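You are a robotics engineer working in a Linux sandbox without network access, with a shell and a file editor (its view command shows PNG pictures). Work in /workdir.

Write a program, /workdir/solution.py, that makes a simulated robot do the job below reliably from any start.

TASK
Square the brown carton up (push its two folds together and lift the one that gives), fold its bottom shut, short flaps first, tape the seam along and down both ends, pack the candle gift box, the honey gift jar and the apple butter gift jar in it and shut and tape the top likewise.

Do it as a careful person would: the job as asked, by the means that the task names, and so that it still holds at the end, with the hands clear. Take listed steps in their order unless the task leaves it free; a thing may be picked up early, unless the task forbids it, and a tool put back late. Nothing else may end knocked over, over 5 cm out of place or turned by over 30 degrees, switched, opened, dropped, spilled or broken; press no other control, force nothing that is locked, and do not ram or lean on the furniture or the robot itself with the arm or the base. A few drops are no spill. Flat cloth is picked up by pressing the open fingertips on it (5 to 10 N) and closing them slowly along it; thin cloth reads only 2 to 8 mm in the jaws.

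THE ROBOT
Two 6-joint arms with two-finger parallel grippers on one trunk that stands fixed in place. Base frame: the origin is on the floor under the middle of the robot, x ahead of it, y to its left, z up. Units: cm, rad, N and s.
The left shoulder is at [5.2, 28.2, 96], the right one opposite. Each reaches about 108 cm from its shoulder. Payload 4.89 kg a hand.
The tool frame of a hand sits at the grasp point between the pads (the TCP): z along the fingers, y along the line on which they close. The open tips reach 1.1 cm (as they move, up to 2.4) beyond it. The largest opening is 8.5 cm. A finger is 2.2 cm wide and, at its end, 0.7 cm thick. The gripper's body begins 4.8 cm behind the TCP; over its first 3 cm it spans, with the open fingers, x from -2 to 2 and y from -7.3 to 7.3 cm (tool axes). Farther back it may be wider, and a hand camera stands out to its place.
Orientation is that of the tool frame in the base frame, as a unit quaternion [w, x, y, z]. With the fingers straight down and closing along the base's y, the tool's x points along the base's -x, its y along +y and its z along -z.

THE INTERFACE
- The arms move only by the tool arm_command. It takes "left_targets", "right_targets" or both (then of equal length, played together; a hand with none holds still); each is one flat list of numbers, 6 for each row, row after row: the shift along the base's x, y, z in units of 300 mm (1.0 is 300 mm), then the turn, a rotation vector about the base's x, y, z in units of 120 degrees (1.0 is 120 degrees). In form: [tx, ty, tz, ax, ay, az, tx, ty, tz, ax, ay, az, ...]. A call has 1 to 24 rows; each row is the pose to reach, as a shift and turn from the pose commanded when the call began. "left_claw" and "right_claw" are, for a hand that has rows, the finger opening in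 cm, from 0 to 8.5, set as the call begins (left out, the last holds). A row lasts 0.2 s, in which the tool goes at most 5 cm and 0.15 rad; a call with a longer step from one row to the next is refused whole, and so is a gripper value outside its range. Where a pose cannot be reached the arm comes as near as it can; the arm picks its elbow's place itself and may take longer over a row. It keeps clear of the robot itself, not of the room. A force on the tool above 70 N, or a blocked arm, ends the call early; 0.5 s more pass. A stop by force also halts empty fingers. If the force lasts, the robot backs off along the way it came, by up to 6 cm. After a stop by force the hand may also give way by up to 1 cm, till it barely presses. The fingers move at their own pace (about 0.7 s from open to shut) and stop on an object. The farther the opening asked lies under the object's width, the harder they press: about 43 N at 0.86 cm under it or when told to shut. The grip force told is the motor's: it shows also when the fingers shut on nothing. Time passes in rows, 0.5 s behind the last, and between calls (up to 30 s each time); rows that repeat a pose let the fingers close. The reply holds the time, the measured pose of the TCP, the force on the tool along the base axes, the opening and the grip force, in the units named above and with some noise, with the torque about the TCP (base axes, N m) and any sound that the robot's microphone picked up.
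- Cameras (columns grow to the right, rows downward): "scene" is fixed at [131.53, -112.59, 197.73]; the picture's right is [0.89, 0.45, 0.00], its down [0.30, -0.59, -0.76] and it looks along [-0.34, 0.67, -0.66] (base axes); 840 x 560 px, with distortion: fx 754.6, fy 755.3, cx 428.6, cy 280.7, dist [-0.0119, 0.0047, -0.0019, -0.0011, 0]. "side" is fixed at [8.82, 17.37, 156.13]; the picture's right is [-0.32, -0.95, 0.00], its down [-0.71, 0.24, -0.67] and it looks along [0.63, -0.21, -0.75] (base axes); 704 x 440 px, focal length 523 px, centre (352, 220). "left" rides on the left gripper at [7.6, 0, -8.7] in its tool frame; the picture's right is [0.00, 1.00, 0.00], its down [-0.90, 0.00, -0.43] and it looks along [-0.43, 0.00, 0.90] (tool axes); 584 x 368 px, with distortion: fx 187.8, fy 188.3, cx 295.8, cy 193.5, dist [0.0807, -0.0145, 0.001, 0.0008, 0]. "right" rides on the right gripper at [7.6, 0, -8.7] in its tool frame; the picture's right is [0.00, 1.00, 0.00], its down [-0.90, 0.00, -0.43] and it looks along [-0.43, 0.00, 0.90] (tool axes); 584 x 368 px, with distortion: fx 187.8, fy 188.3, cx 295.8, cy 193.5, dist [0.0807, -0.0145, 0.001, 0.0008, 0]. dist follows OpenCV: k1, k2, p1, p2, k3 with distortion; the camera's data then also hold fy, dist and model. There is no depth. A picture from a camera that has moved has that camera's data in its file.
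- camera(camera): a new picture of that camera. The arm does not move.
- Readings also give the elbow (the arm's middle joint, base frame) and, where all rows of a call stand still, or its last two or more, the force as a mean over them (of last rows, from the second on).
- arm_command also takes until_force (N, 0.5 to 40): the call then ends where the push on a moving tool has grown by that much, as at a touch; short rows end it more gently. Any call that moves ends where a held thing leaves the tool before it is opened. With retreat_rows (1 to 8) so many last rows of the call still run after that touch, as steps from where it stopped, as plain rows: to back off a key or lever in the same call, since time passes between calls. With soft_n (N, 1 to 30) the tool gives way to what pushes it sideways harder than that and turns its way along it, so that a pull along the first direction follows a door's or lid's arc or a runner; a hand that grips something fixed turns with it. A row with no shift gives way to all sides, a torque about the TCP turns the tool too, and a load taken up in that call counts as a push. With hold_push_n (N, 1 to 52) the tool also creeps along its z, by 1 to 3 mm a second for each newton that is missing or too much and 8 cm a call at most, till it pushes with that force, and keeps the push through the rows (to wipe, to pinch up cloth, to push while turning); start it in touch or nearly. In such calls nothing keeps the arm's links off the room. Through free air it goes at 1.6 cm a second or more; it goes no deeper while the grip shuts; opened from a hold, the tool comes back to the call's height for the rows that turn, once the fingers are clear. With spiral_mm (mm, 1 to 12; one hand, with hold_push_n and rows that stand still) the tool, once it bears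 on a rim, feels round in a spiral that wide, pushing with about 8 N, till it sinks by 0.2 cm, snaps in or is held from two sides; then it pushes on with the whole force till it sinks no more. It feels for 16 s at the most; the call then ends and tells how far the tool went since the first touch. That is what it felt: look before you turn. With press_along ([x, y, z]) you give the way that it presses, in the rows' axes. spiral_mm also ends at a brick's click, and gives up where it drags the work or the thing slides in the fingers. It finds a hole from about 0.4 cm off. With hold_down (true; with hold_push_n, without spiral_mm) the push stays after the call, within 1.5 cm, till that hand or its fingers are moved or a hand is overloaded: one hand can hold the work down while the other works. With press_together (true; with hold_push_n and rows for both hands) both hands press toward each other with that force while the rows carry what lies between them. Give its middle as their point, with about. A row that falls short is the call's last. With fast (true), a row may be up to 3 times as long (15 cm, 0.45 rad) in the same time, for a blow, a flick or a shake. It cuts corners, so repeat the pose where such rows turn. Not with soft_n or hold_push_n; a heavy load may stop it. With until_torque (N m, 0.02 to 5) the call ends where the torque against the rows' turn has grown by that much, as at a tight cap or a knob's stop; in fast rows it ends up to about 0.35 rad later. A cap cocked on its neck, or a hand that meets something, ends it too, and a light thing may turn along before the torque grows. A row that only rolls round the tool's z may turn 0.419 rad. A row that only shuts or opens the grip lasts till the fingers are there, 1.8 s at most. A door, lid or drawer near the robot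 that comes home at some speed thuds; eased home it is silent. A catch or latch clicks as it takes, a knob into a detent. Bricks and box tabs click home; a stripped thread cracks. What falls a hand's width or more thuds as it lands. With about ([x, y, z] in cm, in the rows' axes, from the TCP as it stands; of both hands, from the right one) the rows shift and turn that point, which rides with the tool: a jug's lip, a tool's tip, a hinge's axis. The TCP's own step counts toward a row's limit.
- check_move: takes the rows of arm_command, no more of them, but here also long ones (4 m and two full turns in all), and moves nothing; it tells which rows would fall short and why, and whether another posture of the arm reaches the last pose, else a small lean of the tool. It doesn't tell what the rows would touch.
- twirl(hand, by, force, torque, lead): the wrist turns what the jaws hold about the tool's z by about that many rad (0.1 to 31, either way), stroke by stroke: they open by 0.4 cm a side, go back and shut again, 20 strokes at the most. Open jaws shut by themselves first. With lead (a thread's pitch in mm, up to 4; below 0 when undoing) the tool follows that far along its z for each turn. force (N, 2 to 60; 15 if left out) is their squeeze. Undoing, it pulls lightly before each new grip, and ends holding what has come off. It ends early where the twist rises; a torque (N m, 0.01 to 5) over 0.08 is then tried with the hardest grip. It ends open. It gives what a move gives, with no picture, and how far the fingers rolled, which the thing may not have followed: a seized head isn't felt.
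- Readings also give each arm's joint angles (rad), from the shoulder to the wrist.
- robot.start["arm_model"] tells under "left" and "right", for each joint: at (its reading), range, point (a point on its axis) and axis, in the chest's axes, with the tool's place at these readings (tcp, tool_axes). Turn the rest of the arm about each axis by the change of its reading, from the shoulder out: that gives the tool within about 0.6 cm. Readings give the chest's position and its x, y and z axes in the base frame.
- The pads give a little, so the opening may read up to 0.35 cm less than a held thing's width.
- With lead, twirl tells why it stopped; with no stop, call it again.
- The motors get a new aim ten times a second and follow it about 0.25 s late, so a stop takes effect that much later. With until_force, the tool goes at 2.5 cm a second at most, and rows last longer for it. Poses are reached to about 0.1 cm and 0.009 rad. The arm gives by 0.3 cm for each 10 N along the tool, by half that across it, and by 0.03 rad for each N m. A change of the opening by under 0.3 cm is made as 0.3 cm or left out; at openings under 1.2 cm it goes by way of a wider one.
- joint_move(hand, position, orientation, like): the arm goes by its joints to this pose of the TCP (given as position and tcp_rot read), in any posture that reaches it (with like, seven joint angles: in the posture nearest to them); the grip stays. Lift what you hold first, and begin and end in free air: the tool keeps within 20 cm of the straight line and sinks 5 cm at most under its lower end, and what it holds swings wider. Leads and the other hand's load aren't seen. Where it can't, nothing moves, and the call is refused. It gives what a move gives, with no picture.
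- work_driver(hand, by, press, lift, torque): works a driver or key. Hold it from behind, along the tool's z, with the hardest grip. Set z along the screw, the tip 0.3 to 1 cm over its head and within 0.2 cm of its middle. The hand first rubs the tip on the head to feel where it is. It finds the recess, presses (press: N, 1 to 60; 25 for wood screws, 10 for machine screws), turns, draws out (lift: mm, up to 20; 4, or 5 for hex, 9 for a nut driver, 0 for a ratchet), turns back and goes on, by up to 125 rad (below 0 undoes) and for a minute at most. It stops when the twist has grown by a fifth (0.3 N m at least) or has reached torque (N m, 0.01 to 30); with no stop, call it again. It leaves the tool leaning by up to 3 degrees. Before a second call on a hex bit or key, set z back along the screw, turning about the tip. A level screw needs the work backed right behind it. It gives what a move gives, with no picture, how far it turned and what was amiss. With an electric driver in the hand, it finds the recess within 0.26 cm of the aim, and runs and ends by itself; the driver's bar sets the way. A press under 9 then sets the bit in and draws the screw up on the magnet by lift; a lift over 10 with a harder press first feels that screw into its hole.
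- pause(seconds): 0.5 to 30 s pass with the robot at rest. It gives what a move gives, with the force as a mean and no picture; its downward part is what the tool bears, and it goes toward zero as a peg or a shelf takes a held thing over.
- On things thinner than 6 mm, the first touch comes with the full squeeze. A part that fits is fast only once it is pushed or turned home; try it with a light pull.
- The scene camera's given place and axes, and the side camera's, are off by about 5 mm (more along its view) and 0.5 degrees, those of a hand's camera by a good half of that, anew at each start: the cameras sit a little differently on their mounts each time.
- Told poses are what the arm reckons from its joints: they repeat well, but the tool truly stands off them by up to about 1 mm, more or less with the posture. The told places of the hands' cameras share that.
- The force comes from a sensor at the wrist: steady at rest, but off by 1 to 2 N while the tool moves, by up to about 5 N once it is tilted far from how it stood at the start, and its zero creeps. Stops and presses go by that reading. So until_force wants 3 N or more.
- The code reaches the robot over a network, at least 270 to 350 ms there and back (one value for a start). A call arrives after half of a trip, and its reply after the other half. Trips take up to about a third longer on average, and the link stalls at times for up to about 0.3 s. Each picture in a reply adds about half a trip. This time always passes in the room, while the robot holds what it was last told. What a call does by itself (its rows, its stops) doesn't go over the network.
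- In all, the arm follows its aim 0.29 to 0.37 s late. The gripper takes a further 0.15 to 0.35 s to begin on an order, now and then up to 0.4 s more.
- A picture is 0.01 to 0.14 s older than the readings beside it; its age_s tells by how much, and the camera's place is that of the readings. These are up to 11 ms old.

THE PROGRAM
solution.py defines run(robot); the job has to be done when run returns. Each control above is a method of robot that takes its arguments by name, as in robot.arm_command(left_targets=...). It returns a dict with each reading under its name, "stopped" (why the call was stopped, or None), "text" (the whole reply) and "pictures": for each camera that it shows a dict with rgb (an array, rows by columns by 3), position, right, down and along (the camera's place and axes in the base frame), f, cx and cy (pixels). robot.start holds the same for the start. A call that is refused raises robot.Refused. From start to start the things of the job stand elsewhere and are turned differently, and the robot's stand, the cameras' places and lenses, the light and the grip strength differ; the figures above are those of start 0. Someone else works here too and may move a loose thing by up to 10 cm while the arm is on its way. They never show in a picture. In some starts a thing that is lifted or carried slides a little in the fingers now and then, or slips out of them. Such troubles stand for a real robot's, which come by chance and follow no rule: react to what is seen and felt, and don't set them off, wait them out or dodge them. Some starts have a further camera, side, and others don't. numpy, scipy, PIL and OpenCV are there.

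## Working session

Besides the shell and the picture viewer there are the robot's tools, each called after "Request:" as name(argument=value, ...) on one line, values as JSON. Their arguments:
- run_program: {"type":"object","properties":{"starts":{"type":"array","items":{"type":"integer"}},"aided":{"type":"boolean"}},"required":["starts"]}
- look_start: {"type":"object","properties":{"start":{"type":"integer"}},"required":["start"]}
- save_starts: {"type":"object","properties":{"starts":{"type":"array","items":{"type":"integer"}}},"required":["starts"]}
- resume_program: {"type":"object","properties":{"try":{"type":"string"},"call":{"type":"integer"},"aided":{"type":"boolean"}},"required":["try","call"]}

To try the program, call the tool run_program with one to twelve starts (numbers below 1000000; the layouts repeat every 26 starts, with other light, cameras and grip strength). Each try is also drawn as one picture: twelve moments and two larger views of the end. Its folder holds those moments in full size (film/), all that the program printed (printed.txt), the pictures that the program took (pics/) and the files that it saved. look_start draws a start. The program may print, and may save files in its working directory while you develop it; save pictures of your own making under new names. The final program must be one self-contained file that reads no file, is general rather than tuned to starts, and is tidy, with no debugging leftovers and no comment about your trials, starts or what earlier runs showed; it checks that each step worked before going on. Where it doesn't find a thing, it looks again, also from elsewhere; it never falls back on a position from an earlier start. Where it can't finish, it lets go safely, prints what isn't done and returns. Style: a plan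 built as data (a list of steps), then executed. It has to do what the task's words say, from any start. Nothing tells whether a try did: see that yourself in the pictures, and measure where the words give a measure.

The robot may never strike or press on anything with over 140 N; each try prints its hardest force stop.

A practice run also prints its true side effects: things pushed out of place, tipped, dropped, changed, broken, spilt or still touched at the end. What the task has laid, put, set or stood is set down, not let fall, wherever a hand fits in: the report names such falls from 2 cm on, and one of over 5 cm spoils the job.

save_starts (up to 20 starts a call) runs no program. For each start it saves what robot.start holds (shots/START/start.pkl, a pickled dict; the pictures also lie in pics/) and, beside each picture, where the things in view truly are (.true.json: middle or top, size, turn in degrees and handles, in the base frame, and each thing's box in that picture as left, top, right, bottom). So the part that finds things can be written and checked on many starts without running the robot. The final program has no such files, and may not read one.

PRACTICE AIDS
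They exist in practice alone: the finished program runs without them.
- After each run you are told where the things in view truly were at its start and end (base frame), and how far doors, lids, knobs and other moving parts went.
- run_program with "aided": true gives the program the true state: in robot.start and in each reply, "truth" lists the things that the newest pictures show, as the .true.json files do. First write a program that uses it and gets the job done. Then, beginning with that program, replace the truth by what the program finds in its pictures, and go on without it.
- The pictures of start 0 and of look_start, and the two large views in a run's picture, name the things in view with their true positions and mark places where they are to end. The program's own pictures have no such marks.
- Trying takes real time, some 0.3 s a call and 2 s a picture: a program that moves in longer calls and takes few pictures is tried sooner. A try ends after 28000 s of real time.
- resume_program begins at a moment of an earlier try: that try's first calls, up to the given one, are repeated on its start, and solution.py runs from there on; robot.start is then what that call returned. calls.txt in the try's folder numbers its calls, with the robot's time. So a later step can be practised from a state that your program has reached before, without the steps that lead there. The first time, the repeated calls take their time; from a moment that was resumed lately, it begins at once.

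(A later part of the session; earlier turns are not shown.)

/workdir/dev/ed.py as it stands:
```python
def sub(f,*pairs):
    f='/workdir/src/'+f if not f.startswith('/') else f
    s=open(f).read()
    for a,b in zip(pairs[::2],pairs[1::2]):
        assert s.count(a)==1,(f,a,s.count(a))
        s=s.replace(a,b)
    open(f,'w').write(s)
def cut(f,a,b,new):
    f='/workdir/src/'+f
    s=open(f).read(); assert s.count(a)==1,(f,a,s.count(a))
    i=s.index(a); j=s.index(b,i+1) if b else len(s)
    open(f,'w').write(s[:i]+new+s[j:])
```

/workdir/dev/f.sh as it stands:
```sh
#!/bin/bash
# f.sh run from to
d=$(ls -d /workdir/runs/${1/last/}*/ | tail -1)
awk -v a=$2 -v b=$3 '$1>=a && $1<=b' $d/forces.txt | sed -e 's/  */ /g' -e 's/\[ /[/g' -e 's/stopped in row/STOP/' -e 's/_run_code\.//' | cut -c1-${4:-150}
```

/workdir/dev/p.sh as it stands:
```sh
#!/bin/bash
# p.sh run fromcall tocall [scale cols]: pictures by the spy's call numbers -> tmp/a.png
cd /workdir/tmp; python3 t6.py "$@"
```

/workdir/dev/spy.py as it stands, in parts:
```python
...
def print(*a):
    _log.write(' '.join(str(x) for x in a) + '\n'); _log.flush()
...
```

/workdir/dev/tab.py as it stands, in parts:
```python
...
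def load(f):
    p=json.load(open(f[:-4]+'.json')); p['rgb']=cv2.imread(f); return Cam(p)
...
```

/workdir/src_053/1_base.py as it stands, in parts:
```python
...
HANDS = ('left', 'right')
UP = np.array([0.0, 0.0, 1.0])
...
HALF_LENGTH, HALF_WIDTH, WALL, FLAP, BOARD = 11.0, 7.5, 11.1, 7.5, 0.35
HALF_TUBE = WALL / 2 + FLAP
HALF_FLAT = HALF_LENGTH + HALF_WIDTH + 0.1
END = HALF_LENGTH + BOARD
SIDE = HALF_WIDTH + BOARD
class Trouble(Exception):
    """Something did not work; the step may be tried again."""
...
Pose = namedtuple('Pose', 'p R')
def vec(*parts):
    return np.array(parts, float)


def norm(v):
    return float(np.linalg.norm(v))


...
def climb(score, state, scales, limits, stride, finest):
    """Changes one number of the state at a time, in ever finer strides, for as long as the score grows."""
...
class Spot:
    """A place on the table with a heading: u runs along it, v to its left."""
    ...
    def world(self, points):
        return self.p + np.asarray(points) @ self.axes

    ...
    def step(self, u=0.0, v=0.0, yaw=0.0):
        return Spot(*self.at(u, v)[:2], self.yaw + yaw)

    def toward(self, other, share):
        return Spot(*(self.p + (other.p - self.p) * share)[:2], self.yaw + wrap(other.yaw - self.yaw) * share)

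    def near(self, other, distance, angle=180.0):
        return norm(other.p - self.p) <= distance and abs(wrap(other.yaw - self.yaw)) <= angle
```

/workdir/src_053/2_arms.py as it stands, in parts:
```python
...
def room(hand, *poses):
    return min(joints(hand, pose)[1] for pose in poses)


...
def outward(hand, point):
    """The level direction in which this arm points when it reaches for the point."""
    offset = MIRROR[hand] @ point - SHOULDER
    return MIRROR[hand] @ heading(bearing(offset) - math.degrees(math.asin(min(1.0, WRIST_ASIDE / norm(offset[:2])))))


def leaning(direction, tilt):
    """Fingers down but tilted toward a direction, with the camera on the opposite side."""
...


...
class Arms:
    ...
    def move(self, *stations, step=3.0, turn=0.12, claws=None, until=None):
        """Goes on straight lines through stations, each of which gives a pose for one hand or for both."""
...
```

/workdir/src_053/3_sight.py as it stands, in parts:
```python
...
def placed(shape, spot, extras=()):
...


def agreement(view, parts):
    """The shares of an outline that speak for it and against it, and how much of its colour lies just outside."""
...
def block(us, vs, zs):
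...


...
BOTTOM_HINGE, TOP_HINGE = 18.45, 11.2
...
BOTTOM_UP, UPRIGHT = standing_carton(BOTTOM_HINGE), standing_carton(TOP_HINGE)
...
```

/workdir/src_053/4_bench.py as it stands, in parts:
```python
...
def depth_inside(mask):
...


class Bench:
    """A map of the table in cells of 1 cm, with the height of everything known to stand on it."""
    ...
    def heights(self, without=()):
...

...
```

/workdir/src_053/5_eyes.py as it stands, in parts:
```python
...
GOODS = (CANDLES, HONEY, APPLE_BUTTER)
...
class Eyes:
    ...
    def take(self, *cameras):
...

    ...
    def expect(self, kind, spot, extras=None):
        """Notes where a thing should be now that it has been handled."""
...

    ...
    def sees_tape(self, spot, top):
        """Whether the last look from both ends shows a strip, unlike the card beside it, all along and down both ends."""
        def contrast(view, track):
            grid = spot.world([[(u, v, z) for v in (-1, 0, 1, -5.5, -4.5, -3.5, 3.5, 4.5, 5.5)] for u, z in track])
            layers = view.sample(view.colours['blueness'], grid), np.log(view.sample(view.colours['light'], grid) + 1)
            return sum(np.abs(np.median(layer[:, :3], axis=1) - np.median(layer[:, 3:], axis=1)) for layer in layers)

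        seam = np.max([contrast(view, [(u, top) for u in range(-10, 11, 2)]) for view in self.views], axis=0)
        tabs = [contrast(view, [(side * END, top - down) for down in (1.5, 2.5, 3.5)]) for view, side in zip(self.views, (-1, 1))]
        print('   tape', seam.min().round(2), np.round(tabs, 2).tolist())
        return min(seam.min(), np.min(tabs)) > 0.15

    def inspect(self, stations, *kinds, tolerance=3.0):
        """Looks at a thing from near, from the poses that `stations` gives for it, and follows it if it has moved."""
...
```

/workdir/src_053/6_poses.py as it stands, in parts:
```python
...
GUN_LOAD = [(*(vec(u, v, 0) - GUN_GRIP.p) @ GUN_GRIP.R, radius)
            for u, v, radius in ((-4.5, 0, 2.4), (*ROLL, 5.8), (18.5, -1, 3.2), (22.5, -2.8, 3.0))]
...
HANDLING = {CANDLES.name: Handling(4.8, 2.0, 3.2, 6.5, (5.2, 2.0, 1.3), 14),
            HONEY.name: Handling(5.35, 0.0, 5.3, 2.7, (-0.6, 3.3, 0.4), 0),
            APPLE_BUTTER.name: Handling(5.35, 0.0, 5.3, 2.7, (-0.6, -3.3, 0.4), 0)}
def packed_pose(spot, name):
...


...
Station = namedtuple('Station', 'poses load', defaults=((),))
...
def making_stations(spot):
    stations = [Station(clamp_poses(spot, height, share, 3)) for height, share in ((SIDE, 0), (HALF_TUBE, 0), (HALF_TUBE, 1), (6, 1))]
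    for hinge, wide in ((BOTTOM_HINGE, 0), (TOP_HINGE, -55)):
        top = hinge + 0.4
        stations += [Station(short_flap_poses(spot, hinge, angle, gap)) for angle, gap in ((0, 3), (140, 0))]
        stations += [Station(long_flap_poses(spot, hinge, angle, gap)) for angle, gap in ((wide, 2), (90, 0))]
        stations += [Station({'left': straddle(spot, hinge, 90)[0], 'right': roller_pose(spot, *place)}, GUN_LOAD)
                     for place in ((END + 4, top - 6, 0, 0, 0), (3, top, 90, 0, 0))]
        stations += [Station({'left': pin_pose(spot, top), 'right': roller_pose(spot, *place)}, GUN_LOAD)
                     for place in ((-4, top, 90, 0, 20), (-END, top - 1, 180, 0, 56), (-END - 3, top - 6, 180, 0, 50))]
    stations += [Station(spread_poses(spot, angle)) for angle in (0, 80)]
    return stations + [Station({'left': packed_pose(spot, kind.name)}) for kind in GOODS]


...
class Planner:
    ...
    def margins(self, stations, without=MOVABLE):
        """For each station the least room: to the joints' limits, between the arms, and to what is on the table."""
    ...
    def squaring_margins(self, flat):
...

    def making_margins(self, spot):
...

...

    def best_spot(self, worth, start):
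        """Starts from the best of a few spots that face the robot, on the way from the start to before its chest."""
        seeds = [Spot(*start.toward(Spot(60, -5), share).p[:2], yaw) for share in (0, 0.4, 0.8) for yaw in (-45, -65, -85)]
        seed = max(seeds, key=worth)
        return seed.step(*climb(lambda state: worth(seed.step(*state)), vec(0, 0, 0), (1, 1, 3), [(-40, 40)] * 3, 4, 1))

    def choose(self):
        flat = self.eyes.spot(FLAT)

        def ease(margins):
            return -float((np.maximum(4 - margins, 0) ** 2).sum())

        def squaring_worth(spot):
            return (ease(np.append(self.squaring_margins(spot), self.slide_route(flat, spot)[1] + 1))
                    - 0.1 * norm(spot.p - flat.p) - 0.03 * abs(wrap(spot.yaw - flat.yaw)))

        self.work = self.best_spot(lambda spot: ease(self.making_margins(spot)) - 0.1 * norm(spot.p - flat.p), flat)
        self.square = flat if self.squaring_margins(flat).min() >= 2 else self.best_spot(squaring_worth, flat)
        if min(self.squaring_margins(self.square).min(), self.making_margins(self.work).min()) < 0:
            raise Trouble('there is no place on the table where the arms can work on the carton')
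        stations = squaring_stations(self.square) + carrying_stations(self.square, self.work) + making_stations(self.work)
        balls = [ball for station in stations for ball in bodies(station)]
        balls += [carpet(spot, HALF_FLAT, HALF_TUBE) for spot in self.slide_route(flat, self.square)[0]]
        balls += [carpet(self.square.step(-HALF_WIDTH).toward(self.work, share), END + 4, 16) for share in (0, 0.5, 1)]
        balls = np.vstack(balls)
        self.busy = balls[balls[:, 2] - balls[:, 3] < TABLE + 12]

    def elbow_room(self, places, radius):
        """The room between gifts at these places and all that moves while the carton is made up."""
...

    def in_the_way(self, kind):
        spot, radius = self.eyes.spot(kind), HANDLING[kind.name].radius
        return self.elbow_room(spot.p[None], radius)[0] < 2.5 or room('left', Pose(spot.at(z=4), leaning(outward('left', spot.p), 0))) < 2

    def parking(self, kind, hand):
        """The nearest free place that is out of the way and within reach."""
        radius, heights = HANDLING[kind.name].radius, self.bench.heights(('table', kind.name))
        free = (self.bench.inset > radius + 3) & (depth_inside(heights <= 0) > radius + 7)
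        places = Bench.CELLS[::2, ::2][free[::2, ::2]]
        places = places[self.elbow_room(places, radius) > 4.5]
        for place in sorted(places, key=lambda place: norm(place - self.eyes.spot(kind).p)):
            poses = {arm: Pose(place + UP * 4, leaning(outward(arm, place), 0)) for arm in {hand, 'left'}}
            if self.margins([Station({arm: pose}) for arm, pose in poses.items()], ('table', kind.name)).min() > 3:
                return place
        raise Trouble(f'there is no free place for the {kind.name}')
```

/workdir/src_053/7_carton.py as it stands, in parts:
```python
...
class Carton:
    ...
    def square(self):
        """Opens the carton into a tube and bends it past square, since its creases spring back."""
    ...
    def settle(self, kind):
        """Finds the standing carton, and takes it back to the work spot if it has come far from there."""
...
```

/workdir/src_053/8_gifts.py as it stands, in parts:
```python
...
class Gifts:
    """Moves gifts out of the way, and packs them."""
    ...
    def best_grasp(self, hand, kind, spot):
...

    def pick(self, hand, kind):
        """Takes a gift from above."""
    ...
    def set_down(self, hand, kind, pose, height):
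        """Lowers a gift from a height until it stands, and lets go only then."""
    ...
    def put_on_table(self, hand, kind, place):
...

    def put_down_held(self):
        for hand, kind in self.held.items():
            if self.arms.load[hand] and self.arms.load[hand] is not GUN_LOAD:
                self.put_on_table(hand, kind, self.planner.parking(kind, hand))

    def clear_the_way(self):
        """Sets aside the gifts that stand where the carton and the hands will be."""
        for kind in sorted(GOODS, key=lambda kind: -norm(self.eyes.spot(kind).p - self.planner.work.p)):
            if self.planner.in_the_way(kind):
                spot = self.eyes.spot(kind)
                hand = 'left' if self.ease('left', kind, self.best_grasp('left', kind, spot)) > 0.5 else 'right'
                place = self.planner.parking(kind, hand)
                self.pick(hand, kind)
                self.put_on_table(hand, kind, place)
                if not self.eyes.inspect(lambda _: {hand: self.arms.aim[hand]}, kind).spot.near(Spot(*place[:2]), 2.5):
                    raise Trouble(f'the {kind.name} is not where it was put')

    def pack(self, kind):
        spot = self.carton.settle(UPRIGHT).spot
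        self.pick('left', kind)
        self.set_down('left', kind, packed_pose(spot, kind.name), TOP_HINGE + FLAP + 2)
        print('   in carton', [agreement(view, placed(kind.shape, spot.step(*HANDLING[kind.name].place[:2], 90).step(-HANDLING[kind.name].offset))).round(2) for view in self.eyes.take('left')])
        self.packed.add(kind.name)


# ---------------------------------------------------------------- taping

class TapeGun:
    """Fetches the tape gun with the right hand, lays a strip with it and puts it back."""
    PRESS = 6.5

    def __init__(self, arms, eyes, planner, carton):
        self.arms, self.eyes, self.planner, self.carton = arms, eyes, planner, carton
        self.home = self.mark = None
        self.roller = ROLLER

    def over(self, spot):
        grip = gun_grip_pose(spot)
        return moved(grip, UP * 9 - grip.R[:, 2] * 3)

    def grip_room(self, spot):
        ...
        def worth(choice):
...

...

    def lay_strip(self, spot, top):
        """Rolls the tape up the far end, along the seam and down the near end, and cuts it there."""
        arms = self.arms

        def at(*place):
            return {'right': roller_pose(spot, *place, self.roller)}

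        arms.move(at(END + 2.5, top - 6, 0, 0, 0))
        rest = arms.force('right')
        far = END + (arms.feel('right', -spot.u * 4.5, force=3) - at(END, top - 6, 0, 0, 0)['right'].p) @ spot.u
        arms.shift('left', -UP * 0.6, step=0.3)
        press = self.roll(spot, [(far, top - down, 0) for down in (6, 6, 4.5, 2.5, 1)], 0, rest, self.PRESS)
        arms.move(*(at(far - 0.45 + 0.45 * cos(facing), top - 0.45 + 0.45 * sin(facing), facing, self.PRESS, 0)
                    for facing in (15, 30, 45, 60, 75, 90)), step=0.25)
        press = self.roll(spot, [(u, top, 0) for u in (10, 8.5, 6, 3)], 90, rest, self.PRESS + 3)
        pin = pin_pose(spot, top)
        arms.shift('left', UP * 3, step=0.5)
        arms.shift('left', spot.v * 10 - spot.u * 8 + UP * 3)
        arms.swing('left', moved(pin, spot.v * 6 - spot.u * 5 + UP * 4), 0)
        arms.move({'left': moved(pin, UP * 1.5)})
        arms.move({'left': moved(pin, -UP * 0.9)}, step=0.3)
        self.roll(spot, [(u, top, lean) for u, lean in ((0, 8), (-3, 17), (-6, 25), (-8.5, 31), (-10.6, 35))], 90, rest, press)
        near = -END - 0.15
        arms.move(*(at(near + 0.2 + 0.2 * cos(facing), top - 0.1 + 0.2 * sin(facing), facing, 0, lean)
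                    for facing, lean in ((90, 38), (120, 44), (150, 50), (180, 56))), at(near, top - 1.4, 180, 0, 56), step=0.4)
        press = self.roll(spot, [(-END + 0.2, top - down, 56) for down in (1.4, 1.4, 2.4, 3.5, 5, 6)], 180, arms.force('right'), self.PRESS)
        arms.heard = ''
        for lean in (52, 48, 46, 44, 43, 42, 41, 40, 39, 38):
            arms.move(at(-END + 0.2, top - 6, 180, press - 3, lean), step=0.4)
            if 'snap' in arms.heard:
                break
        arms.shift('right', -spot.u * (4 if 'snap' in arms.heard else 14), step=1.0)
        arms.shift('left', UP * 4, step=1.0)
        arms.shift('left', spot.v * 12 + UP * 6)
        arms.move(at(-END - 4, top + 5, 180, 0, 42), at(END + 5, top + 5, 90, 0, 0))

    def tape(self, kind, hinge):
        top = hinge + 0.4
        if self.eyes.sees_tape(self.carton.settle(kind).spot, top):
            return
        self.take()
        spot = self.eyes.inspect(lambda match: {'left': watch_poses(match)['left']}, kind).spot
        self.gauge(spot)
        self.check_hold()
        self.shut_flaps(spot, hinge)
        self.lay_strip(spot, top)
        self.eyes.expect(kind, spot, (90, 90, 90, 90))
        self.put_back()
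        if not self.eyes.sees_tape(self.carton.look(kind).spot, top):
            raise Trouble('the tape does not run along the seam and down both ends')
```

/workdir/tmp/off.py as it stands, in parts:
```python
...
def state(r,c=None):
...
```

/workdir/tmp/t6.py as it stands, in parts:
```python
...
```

View /workdir/runs/053_start0/film.png

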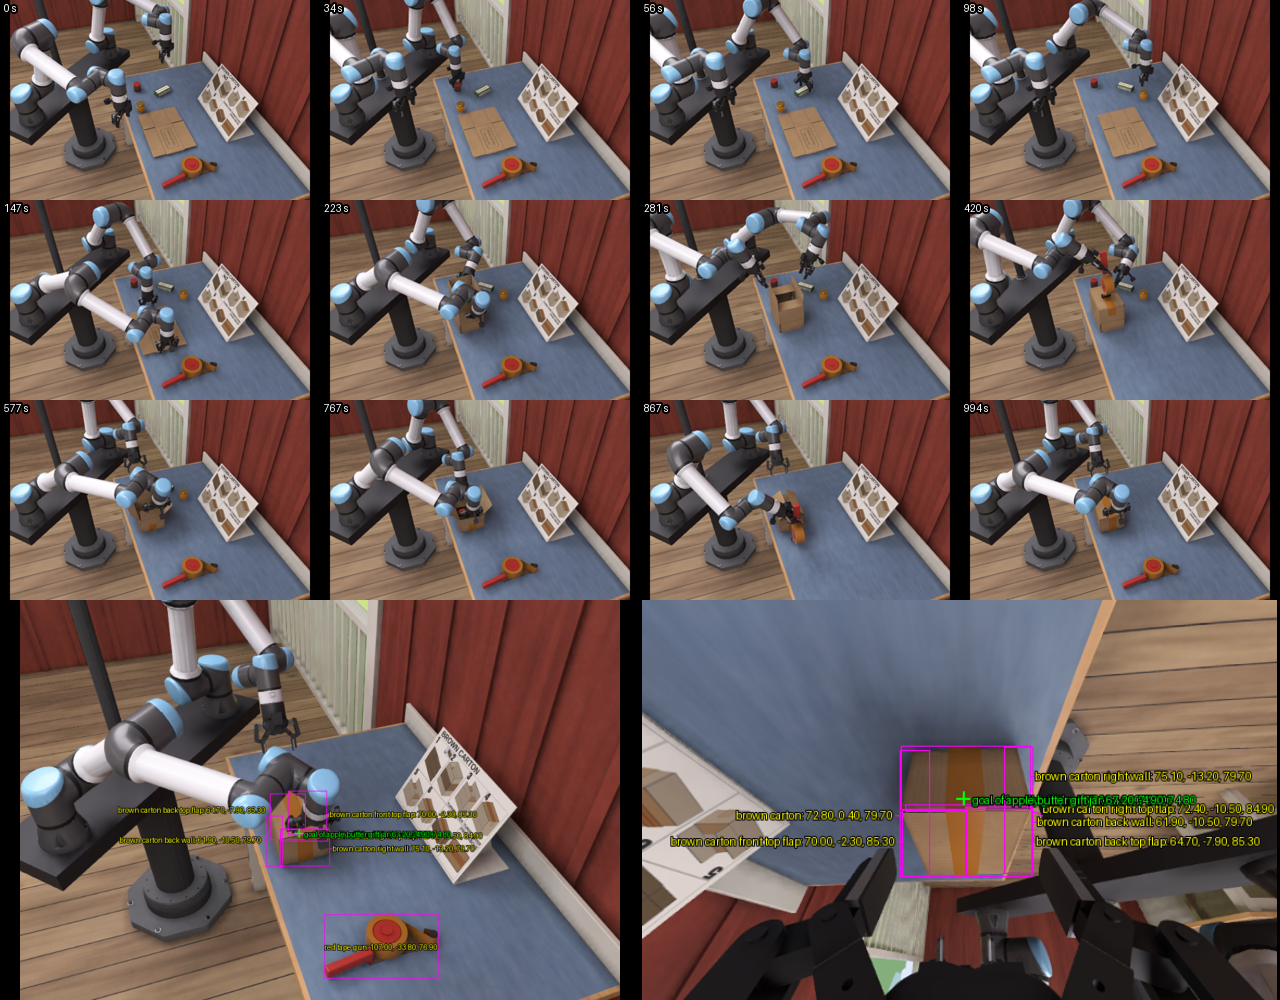

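```bash
cd /workdir; dev/f.sh 053_start0 333 341 150 | cut -d' ' -f1,3,12-; dev/f.sh 053_start0 357 368 150| cut -d' ' -f1,3,12-; dev/p.sh 053_start0 376 379 1.4 2; cp tmp/a.png tmp/b.png;  dev/p.sh 053_start0 190 290 0.6 5
```

```text
333 tape.lay_strip g0 r [18.4 -1.4 25.4] F[3 0 -6] w2.2 g43 
334 lay_strip.feel g0 r [15. -1.1 25.5] F[4 0 -6] w2.2 g44 STOP 14 (right hand): the force on the tool change
335 tape.lay_strip g0 r [15.1 -1.1 25.4] F[5 0 -5] w2.2 g42 
336 lay_strip.roll g0 r [14.5 -1. 25.5] F[10 -1 -6] w2.2 g43 heard: rip
337 lay_strip.roll g0 r [14.5 -1. 25.5] F[10 -1 -5] w2.2 g43 
338 lay_strip.roll g0 r [14.6 -1. 26.9] F[9 0 -6] w2.2 g43 heard: snap, rip
339 lay_strip.roll g0 r [14.6 -1. 29. ] F[9 -1 -7] w2.2 g43 heard: rip
340 lay_strip.roll g1 r [14.5 -1. 30.4] F[10 0 -7] w2.2 g43 heard: rip
341 tape.lay_strip w3.8 g0 r [13.3 -0.9 32.6] F[4 0 0] w2.2 g44 heard: rip
357 tape.lay_strip g34 r [-27.3 2.7 24.2] F[1 0 -6] w2.2 g43 heard: rip
358 lay_strip.roll g33 r [-26.8 2.5 24.4] F[-6 0 -5] w2.2 g43 
359 lay_strip.roll g33 r [-26.8 2.5 24.4] F[-6 0 -5] w2.2 g43 
360 lay_strip.roll g33 r [-26.8 2.5 23.3] F[-5 1 -5] w2.2 g43 heard: rip
361 lay_strip.roll g33 r [-26.8 2.5 22.3] F[-4 1 -5] w2.2 g43 
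362 lay_strip.roll g33 r [-26.8 2.5 20.8] F[-4 1 -5] w2.2 g43 heard: rip
363 lay_strip.roll g33 r [-26.8 2.6 19.8] F[-5 0 -6] w2.2 g42 heard: snap, rip
364 tape.lay_strip g33 r [-25.9 2.5 20.6] F[-3 0 -8] w2.2 g43 
365 tape.lay_strip g33 r [-24.7 2.4 21.5] F[-3 0 -6] w2.2 g42 
366 tape.lay_strip g33 r [-24.2 2.3 21.9] F[-3 0 -6] w2.2 g42 
367 tape.lay_strip g33 r [-23.6 2.3 22.4] F[-4 0 -8] w2.2 g44 heard: snap
368 tape.lay_strip g33 r [-27.3 2.7 22.4] F[3 0 -7] w2.2 g43 
```

View /workdir/tmp/b.png

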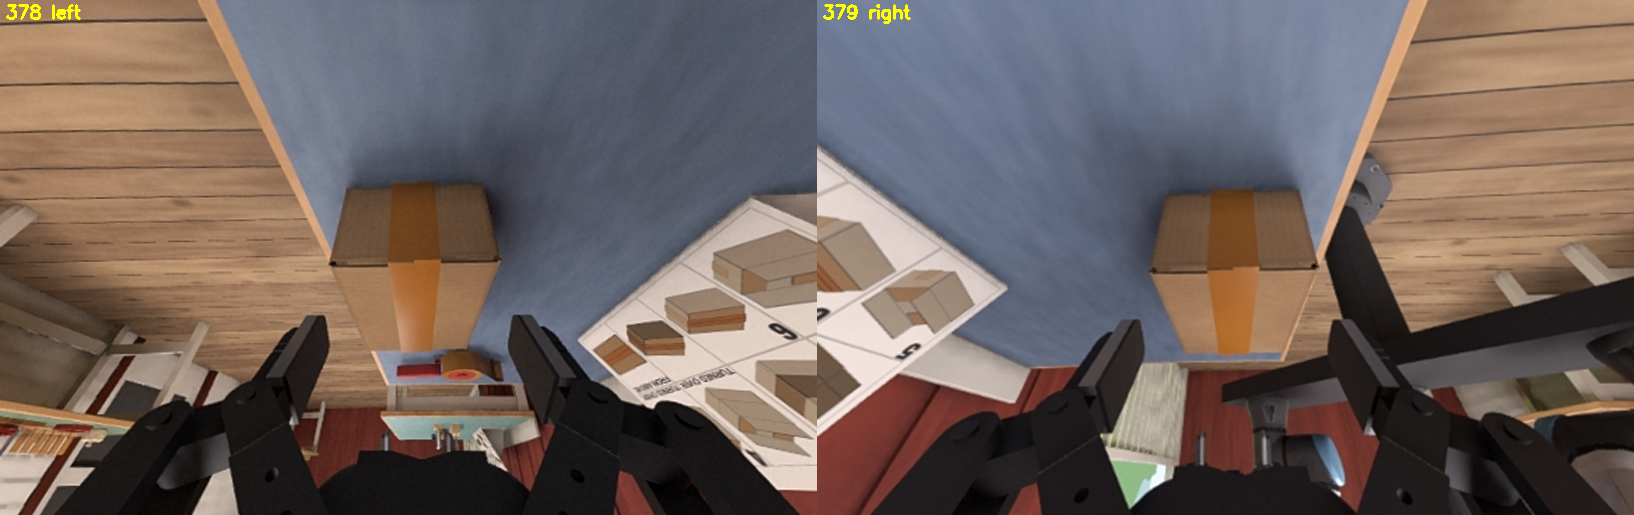

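View /workdir/tmp/a.png

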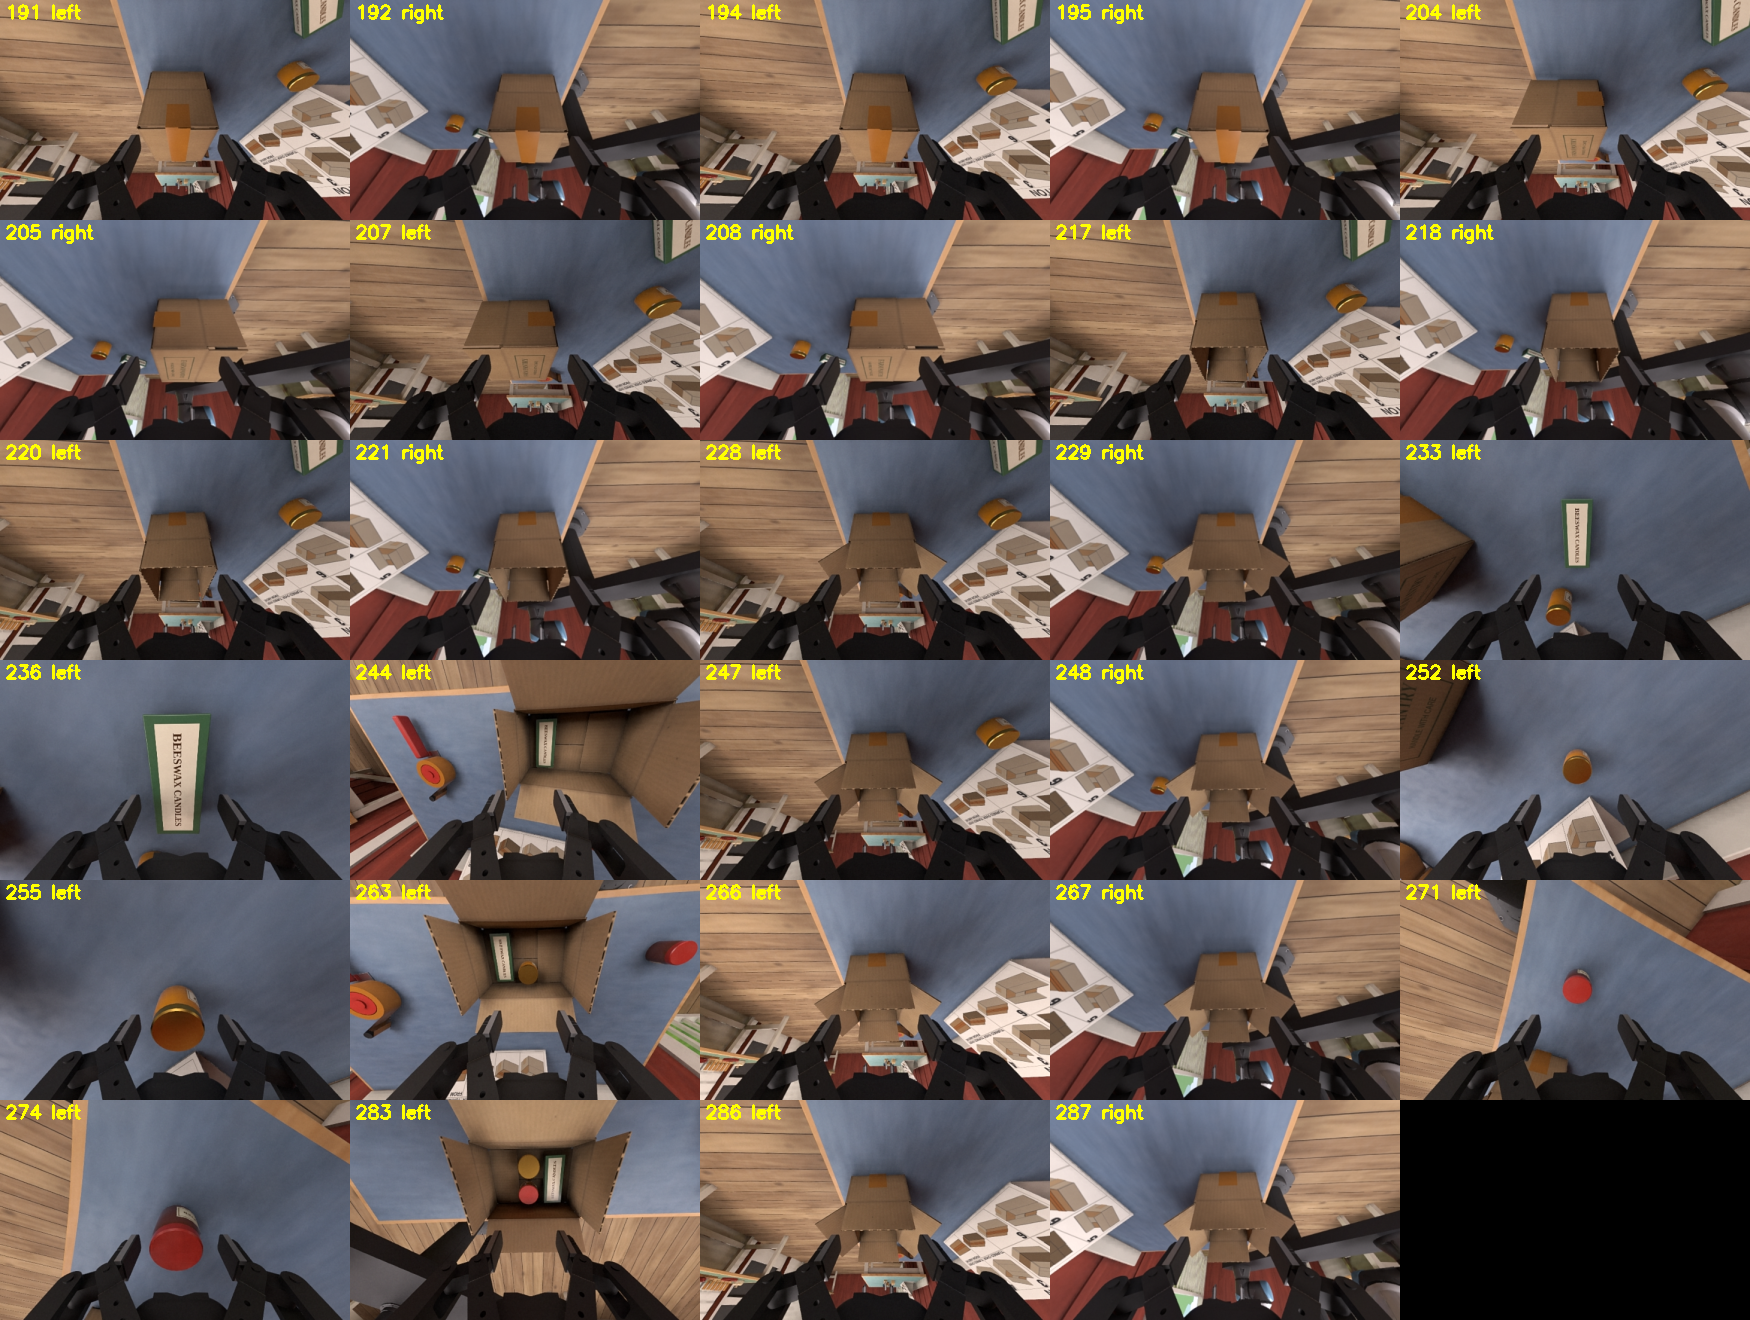

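```bash
cd /workdir/tmp; cat > t8.py <<'E'
from off import *
def draw(b,e,p,S=5):
    h=b.heights(('table',)); im=np.zeros(h.shape+(3,),np.uint8); im[b.top]=(150,110,80); im[(h>0)]=(90,90,90)
    if p.busy is not None:
        pl=Bench.CELLS[b.top]; er=p.elbow_room(pl,2.7)
        reach=np.array([room('left',Pose(q+UP*4,leaning(outward('left',q),0)))>3 for q in pl])
        col=np.where((er>4.5)[:,None],np.where(reach[:,None],(80,200,80),(60,110,60)),(150,110,80)); col[h[b.top]>0]=(90,90,90); im[b.top]=col
    im=cv2.resize(im,None,fx=S,fy=S,interpolation=cv2.INTER_NEAREST)
    px=lambda pts:((pts[:,:2]-Bench.CORNER+0.5)*S).astype(np.int32)
    for n,pts in b.things.items(): cv2.polylines(im,[cv2.convexHull(px(pts))],True,(0,255,255),1)
    if p.work:
        cv2.polylines(im,[cv2.convexHull(px(p.work.world(block((-END,END),(-SIDE,SIDE),(0,)))))],True,(0,0,255),2)
        cv2.polylines(im,[cv2.convexHull(px(p.square.world(block((-HALF_FLAT,HALF_FLAT),(-HALF_TUBE,HALF_TUBE),(0,)))))],True,(255,0,255),1)
    for q in ((0,0),(6,42),(6,-42)): cv2.circle(im,tuple(px(np.array([q]))[0]),8,(255,255,255),2)
    im=im[(160-125)*S:(160+75)*S,(40-10)*S:(40+150)*S]
    return np.ascontiguousarray(np.rot90(im[::-1],1))
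if __name__=='__main__':
    cv2.imwrite('a.png',np.hstack([draw(*state(r),S=4) for r in sys.argv[1:]]))
E
python3 t8.py 053_start13 053_start0
```

```text
(no output)
```

View /workdir/tmp/a.png

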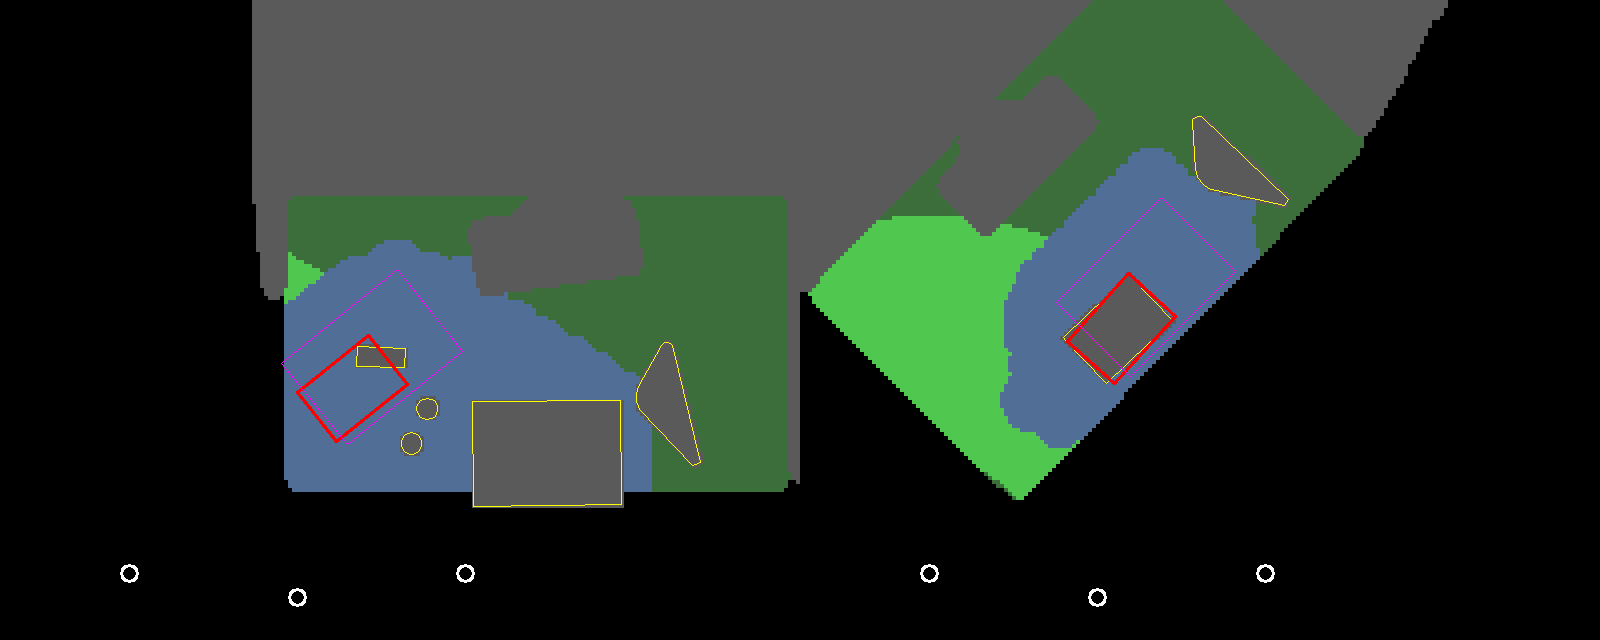

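```bash
cd /workdir/dev; python3 - <<'E'
from ed import *
cut('6_poses.py',"    def best_spot(self","    def choose(",
'''    def best_spot(self, worth, start):
        """Starts from the best few of some spots that face the robot, on the way from the start to before its chest."""
        def improved(seed):
            return seed.step(*climb(lambda state: worth(seed.step(*state)), vec(0, 0, 0), (1, 1, 3), [(-40, 40)] * 3, 4, 1))

        seeds = [Spot(*start.toward(Spot(60, -5), share).p[:2], yaw) for share in (0, 0.3, 0.6, 0.9) for yaw in (-45, -65, -85)]
        return max(map(improved, sorted(seeds, key=worth)[-4:]), key=worth)

''')
sub('6_poses.py',
"[Station({'left': packed_pose(spot, kind.name)}) for kind in GOODS]","[Station({hand: packed_pose(spot, kind.name)}) for kind in GOODS for hand in HANDS]")
cut('6_poses.py',"    def in_the_way(self",None,
'''    def in_the_way(self, kind):
        return self.elbow_room(self.eyes.spot(kind).p[None], HANDLING[kind.name].radius)[0] < 2.5

    def parking(self, kind, hand):
        """The nearest free place that is out of the way and within this hand's reach, if there is one."""
        radius, heights = HANDLING[kind.name].radius, self.bench.heights(('table', kind.name))
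        free = (self.bench.inset > radius + 3) & (depth_inside(heights <= 0) > radius + 7)
        places = Bench.CELLS[::2, ::2][free[::2, ::2]]
        places = places[self.elbow_room(places, radius) > 4.5]
        for place in sorted(places, key=lambda place: norm(place - self.eyes.spot(kind).p)):
            if self.margins([Station({hand: Pose(place + UP * 4, leaning(outward(hand, place), 0))})], ('table', kind.name))[0] > 3:
                return place
        return None


''')
cut('8_gifts.py',"    def put_down_held(self):","\n\n# ---------------------------------------------------------------- taping",
'''    def put_down_held(self):
        for hand, kind in self.held.items():
            if self.arms.load[hand] and self.arms.load[hand] is not GUN_LOAD:
                place = self.planner.parking(kind, hand)
                self.put_on_table(hand, kind, self.eyes.spot(kind).p if place is None else place)

    def hands_for(self, kind):
        """The hands that can take a gift where it is; the left one first, unless it is short of room."""
        eases = {hand: min(self.ease(hand, kind, self.best_grasp(hand, kind, self.eyes.spot(kind))), 1.5) for hand in HANDS}
        if max(eases.values()) < -2:
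            raise Trouble(f'no hand can get at the {kind.name}')
        return sorted((hand for hand in HANDS if eases[hand] >= -2), key=lambda hand: -eases[hand])

    def set_aside(self, kind):
        for hand in self.hands_for(kind):
            place = self.planner.parking(kind, hand)
            if place is not None:
                self.pick(hand, kind)
                self.put_on_table(hand, kind, place)
                if not self.eyes.inspect(lambda _: {hand: self.arms.aim[hand]}, kind).spot.near(Spot(*place[:2]), 2.5):
                    raise Trouble(f'the {kind.name} is not where it was put')
                return
        raise Trouble(f'there is no free place for the {kind.name}')

    def clear_the_way(self):
        """Sets aside the gifts that stand where the carton and the hands will be."""
        for kind in sorted(GOODS, key=lambda kind: -norm(self.eyes.spot(kind).p - self.planner.work.p)):
            if self.planner.in_the_way(kind):
                self.set_aside(kind)

    def pack(self, kind):
        spot, hand, how = self.carton.settle(UPRIGHT).spot, self.hands_for(kind)[0], HANDLING[kind.name]
        self.pick(hand, kind)
        self.set_down(hand, kind, packed_pose(spot, kind.name), TOP_HINGE + FLAP + 2)
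        shown = agreement(self.eyes.take(hand)[0], placed(kind.shape, spot.step(*how.place[:2], 90).step(-how.offset)))[0]
        print('   in carton', round(shown, 2))
        if shown < 0.5 * kind.least:
            raise Trouble(f'the {kind.name} is not to be seen in the carton')
        self.packed.add(kind.name)
''')
sub('8_gifts.py',
"    def lay_strip(self, spot, top):","    def lay_strip(self, spot, top, tab):",
"arms.move(at(END + 2.5, top - 6, 0, 0, 0))","arms.move(at(END + 2.5, top - tab, 0, 0, 0))",
"at(END, top - 6, 0, 0, 0)['right'].p","at(END, top - tab, 0, 0, 0)['right'].p",
"for down in (6, 6, 4.5, 2.5, 1)]","for down in (tab, tab, 4.3, 2.5, 1)]",
"for down in (1.4, 1.4, 2.4, 3.5, 5, 6)]","for down in (1.4, 1.4, 2.4, 3.5, 4.6, tab)]",
"at(-END + 0.2, top - 6, 180, press - 3, lean)","at(-END + 0.2, top - tab, 180, press - 3, lean)",
"self.lay_strip(spot, top)","self.lay_strip(spot, top, 5.4)")
sub('5_eyes.py',"np.round(tabs, 2).tolist()","np.min(tabs, axis=1).round(2)")
E
cd ..; dev/b.sh; cd tmp; cat > t9.py <<'E'
from off import *
from t8 import draw
ims=[]
for r in sys.argv[1:]:
    b,e,p=state(r,10); t=time.time(); p.choose(); print('%.1fs'%(time.time()-t),[round(x) for s in (p.square,p.work) for x in (*s.p[:2],s.yaw)],p.squaring_margins(p.square).min().round(1),p.making_margins(p.work).min().round(1))
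    g=Gifts(None,e,p,None)
    for k in sorted(GOODS,key=lambda k:-norm(e.spot(k).p-p.work.p)):
        if p.in_the_way(k):
            pl=[(h,p.parking(k,h)) for h in g.hands_for(k)]; print(k.name,pl)
            e.expect(k,Spot(*[x for h,x in pl if x is not None][0][:2]))
    ims.append(draw(b,e,p,4))
cv2.imwrite('a.png',np.hstack(ims))
E
python3 t9.py 053_start13 052_start13 053_start1
```

```text
6.3s [39, -57, -91, 50, -31, -45] 4.0 4.0
candle gift box [('left', array([ 70., -12.,  74.])), ('right', array([ 70., -12.,  74.]))]
apple butter gift jar [('left', array([38., -2., 74.])), ('right', array([38., -2., 74.]))]
honey gift jar [('left', array([56., -4., 74.])), ('right', array([56., -4., 74.]))]
6.0s [40, -58, -91, 50, -31, -45] 3.9 4.0
candle gift box [('left', array([ 70., -12.,  74.])), ('right', array([ 70., -12.,  74.]))]
apple butter gift jar [('left', array([38., -2., 74.])), ('right', array([38., -2., 74.]))]
honey gift jar [('left', array([56., -4., 74.])), ('right', array([56., -4., 74.]))]
5.6s [74, -7, -41, 68, -7, -42] 3.9 4.1
candle gift box [('left', array([78., 26., 74.])), ('right', array([58., 26., 74.]))]
apple butter gift jar [('left', array([58., 22., 74.])), ('right', array([58., 22., 74.]))]
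```

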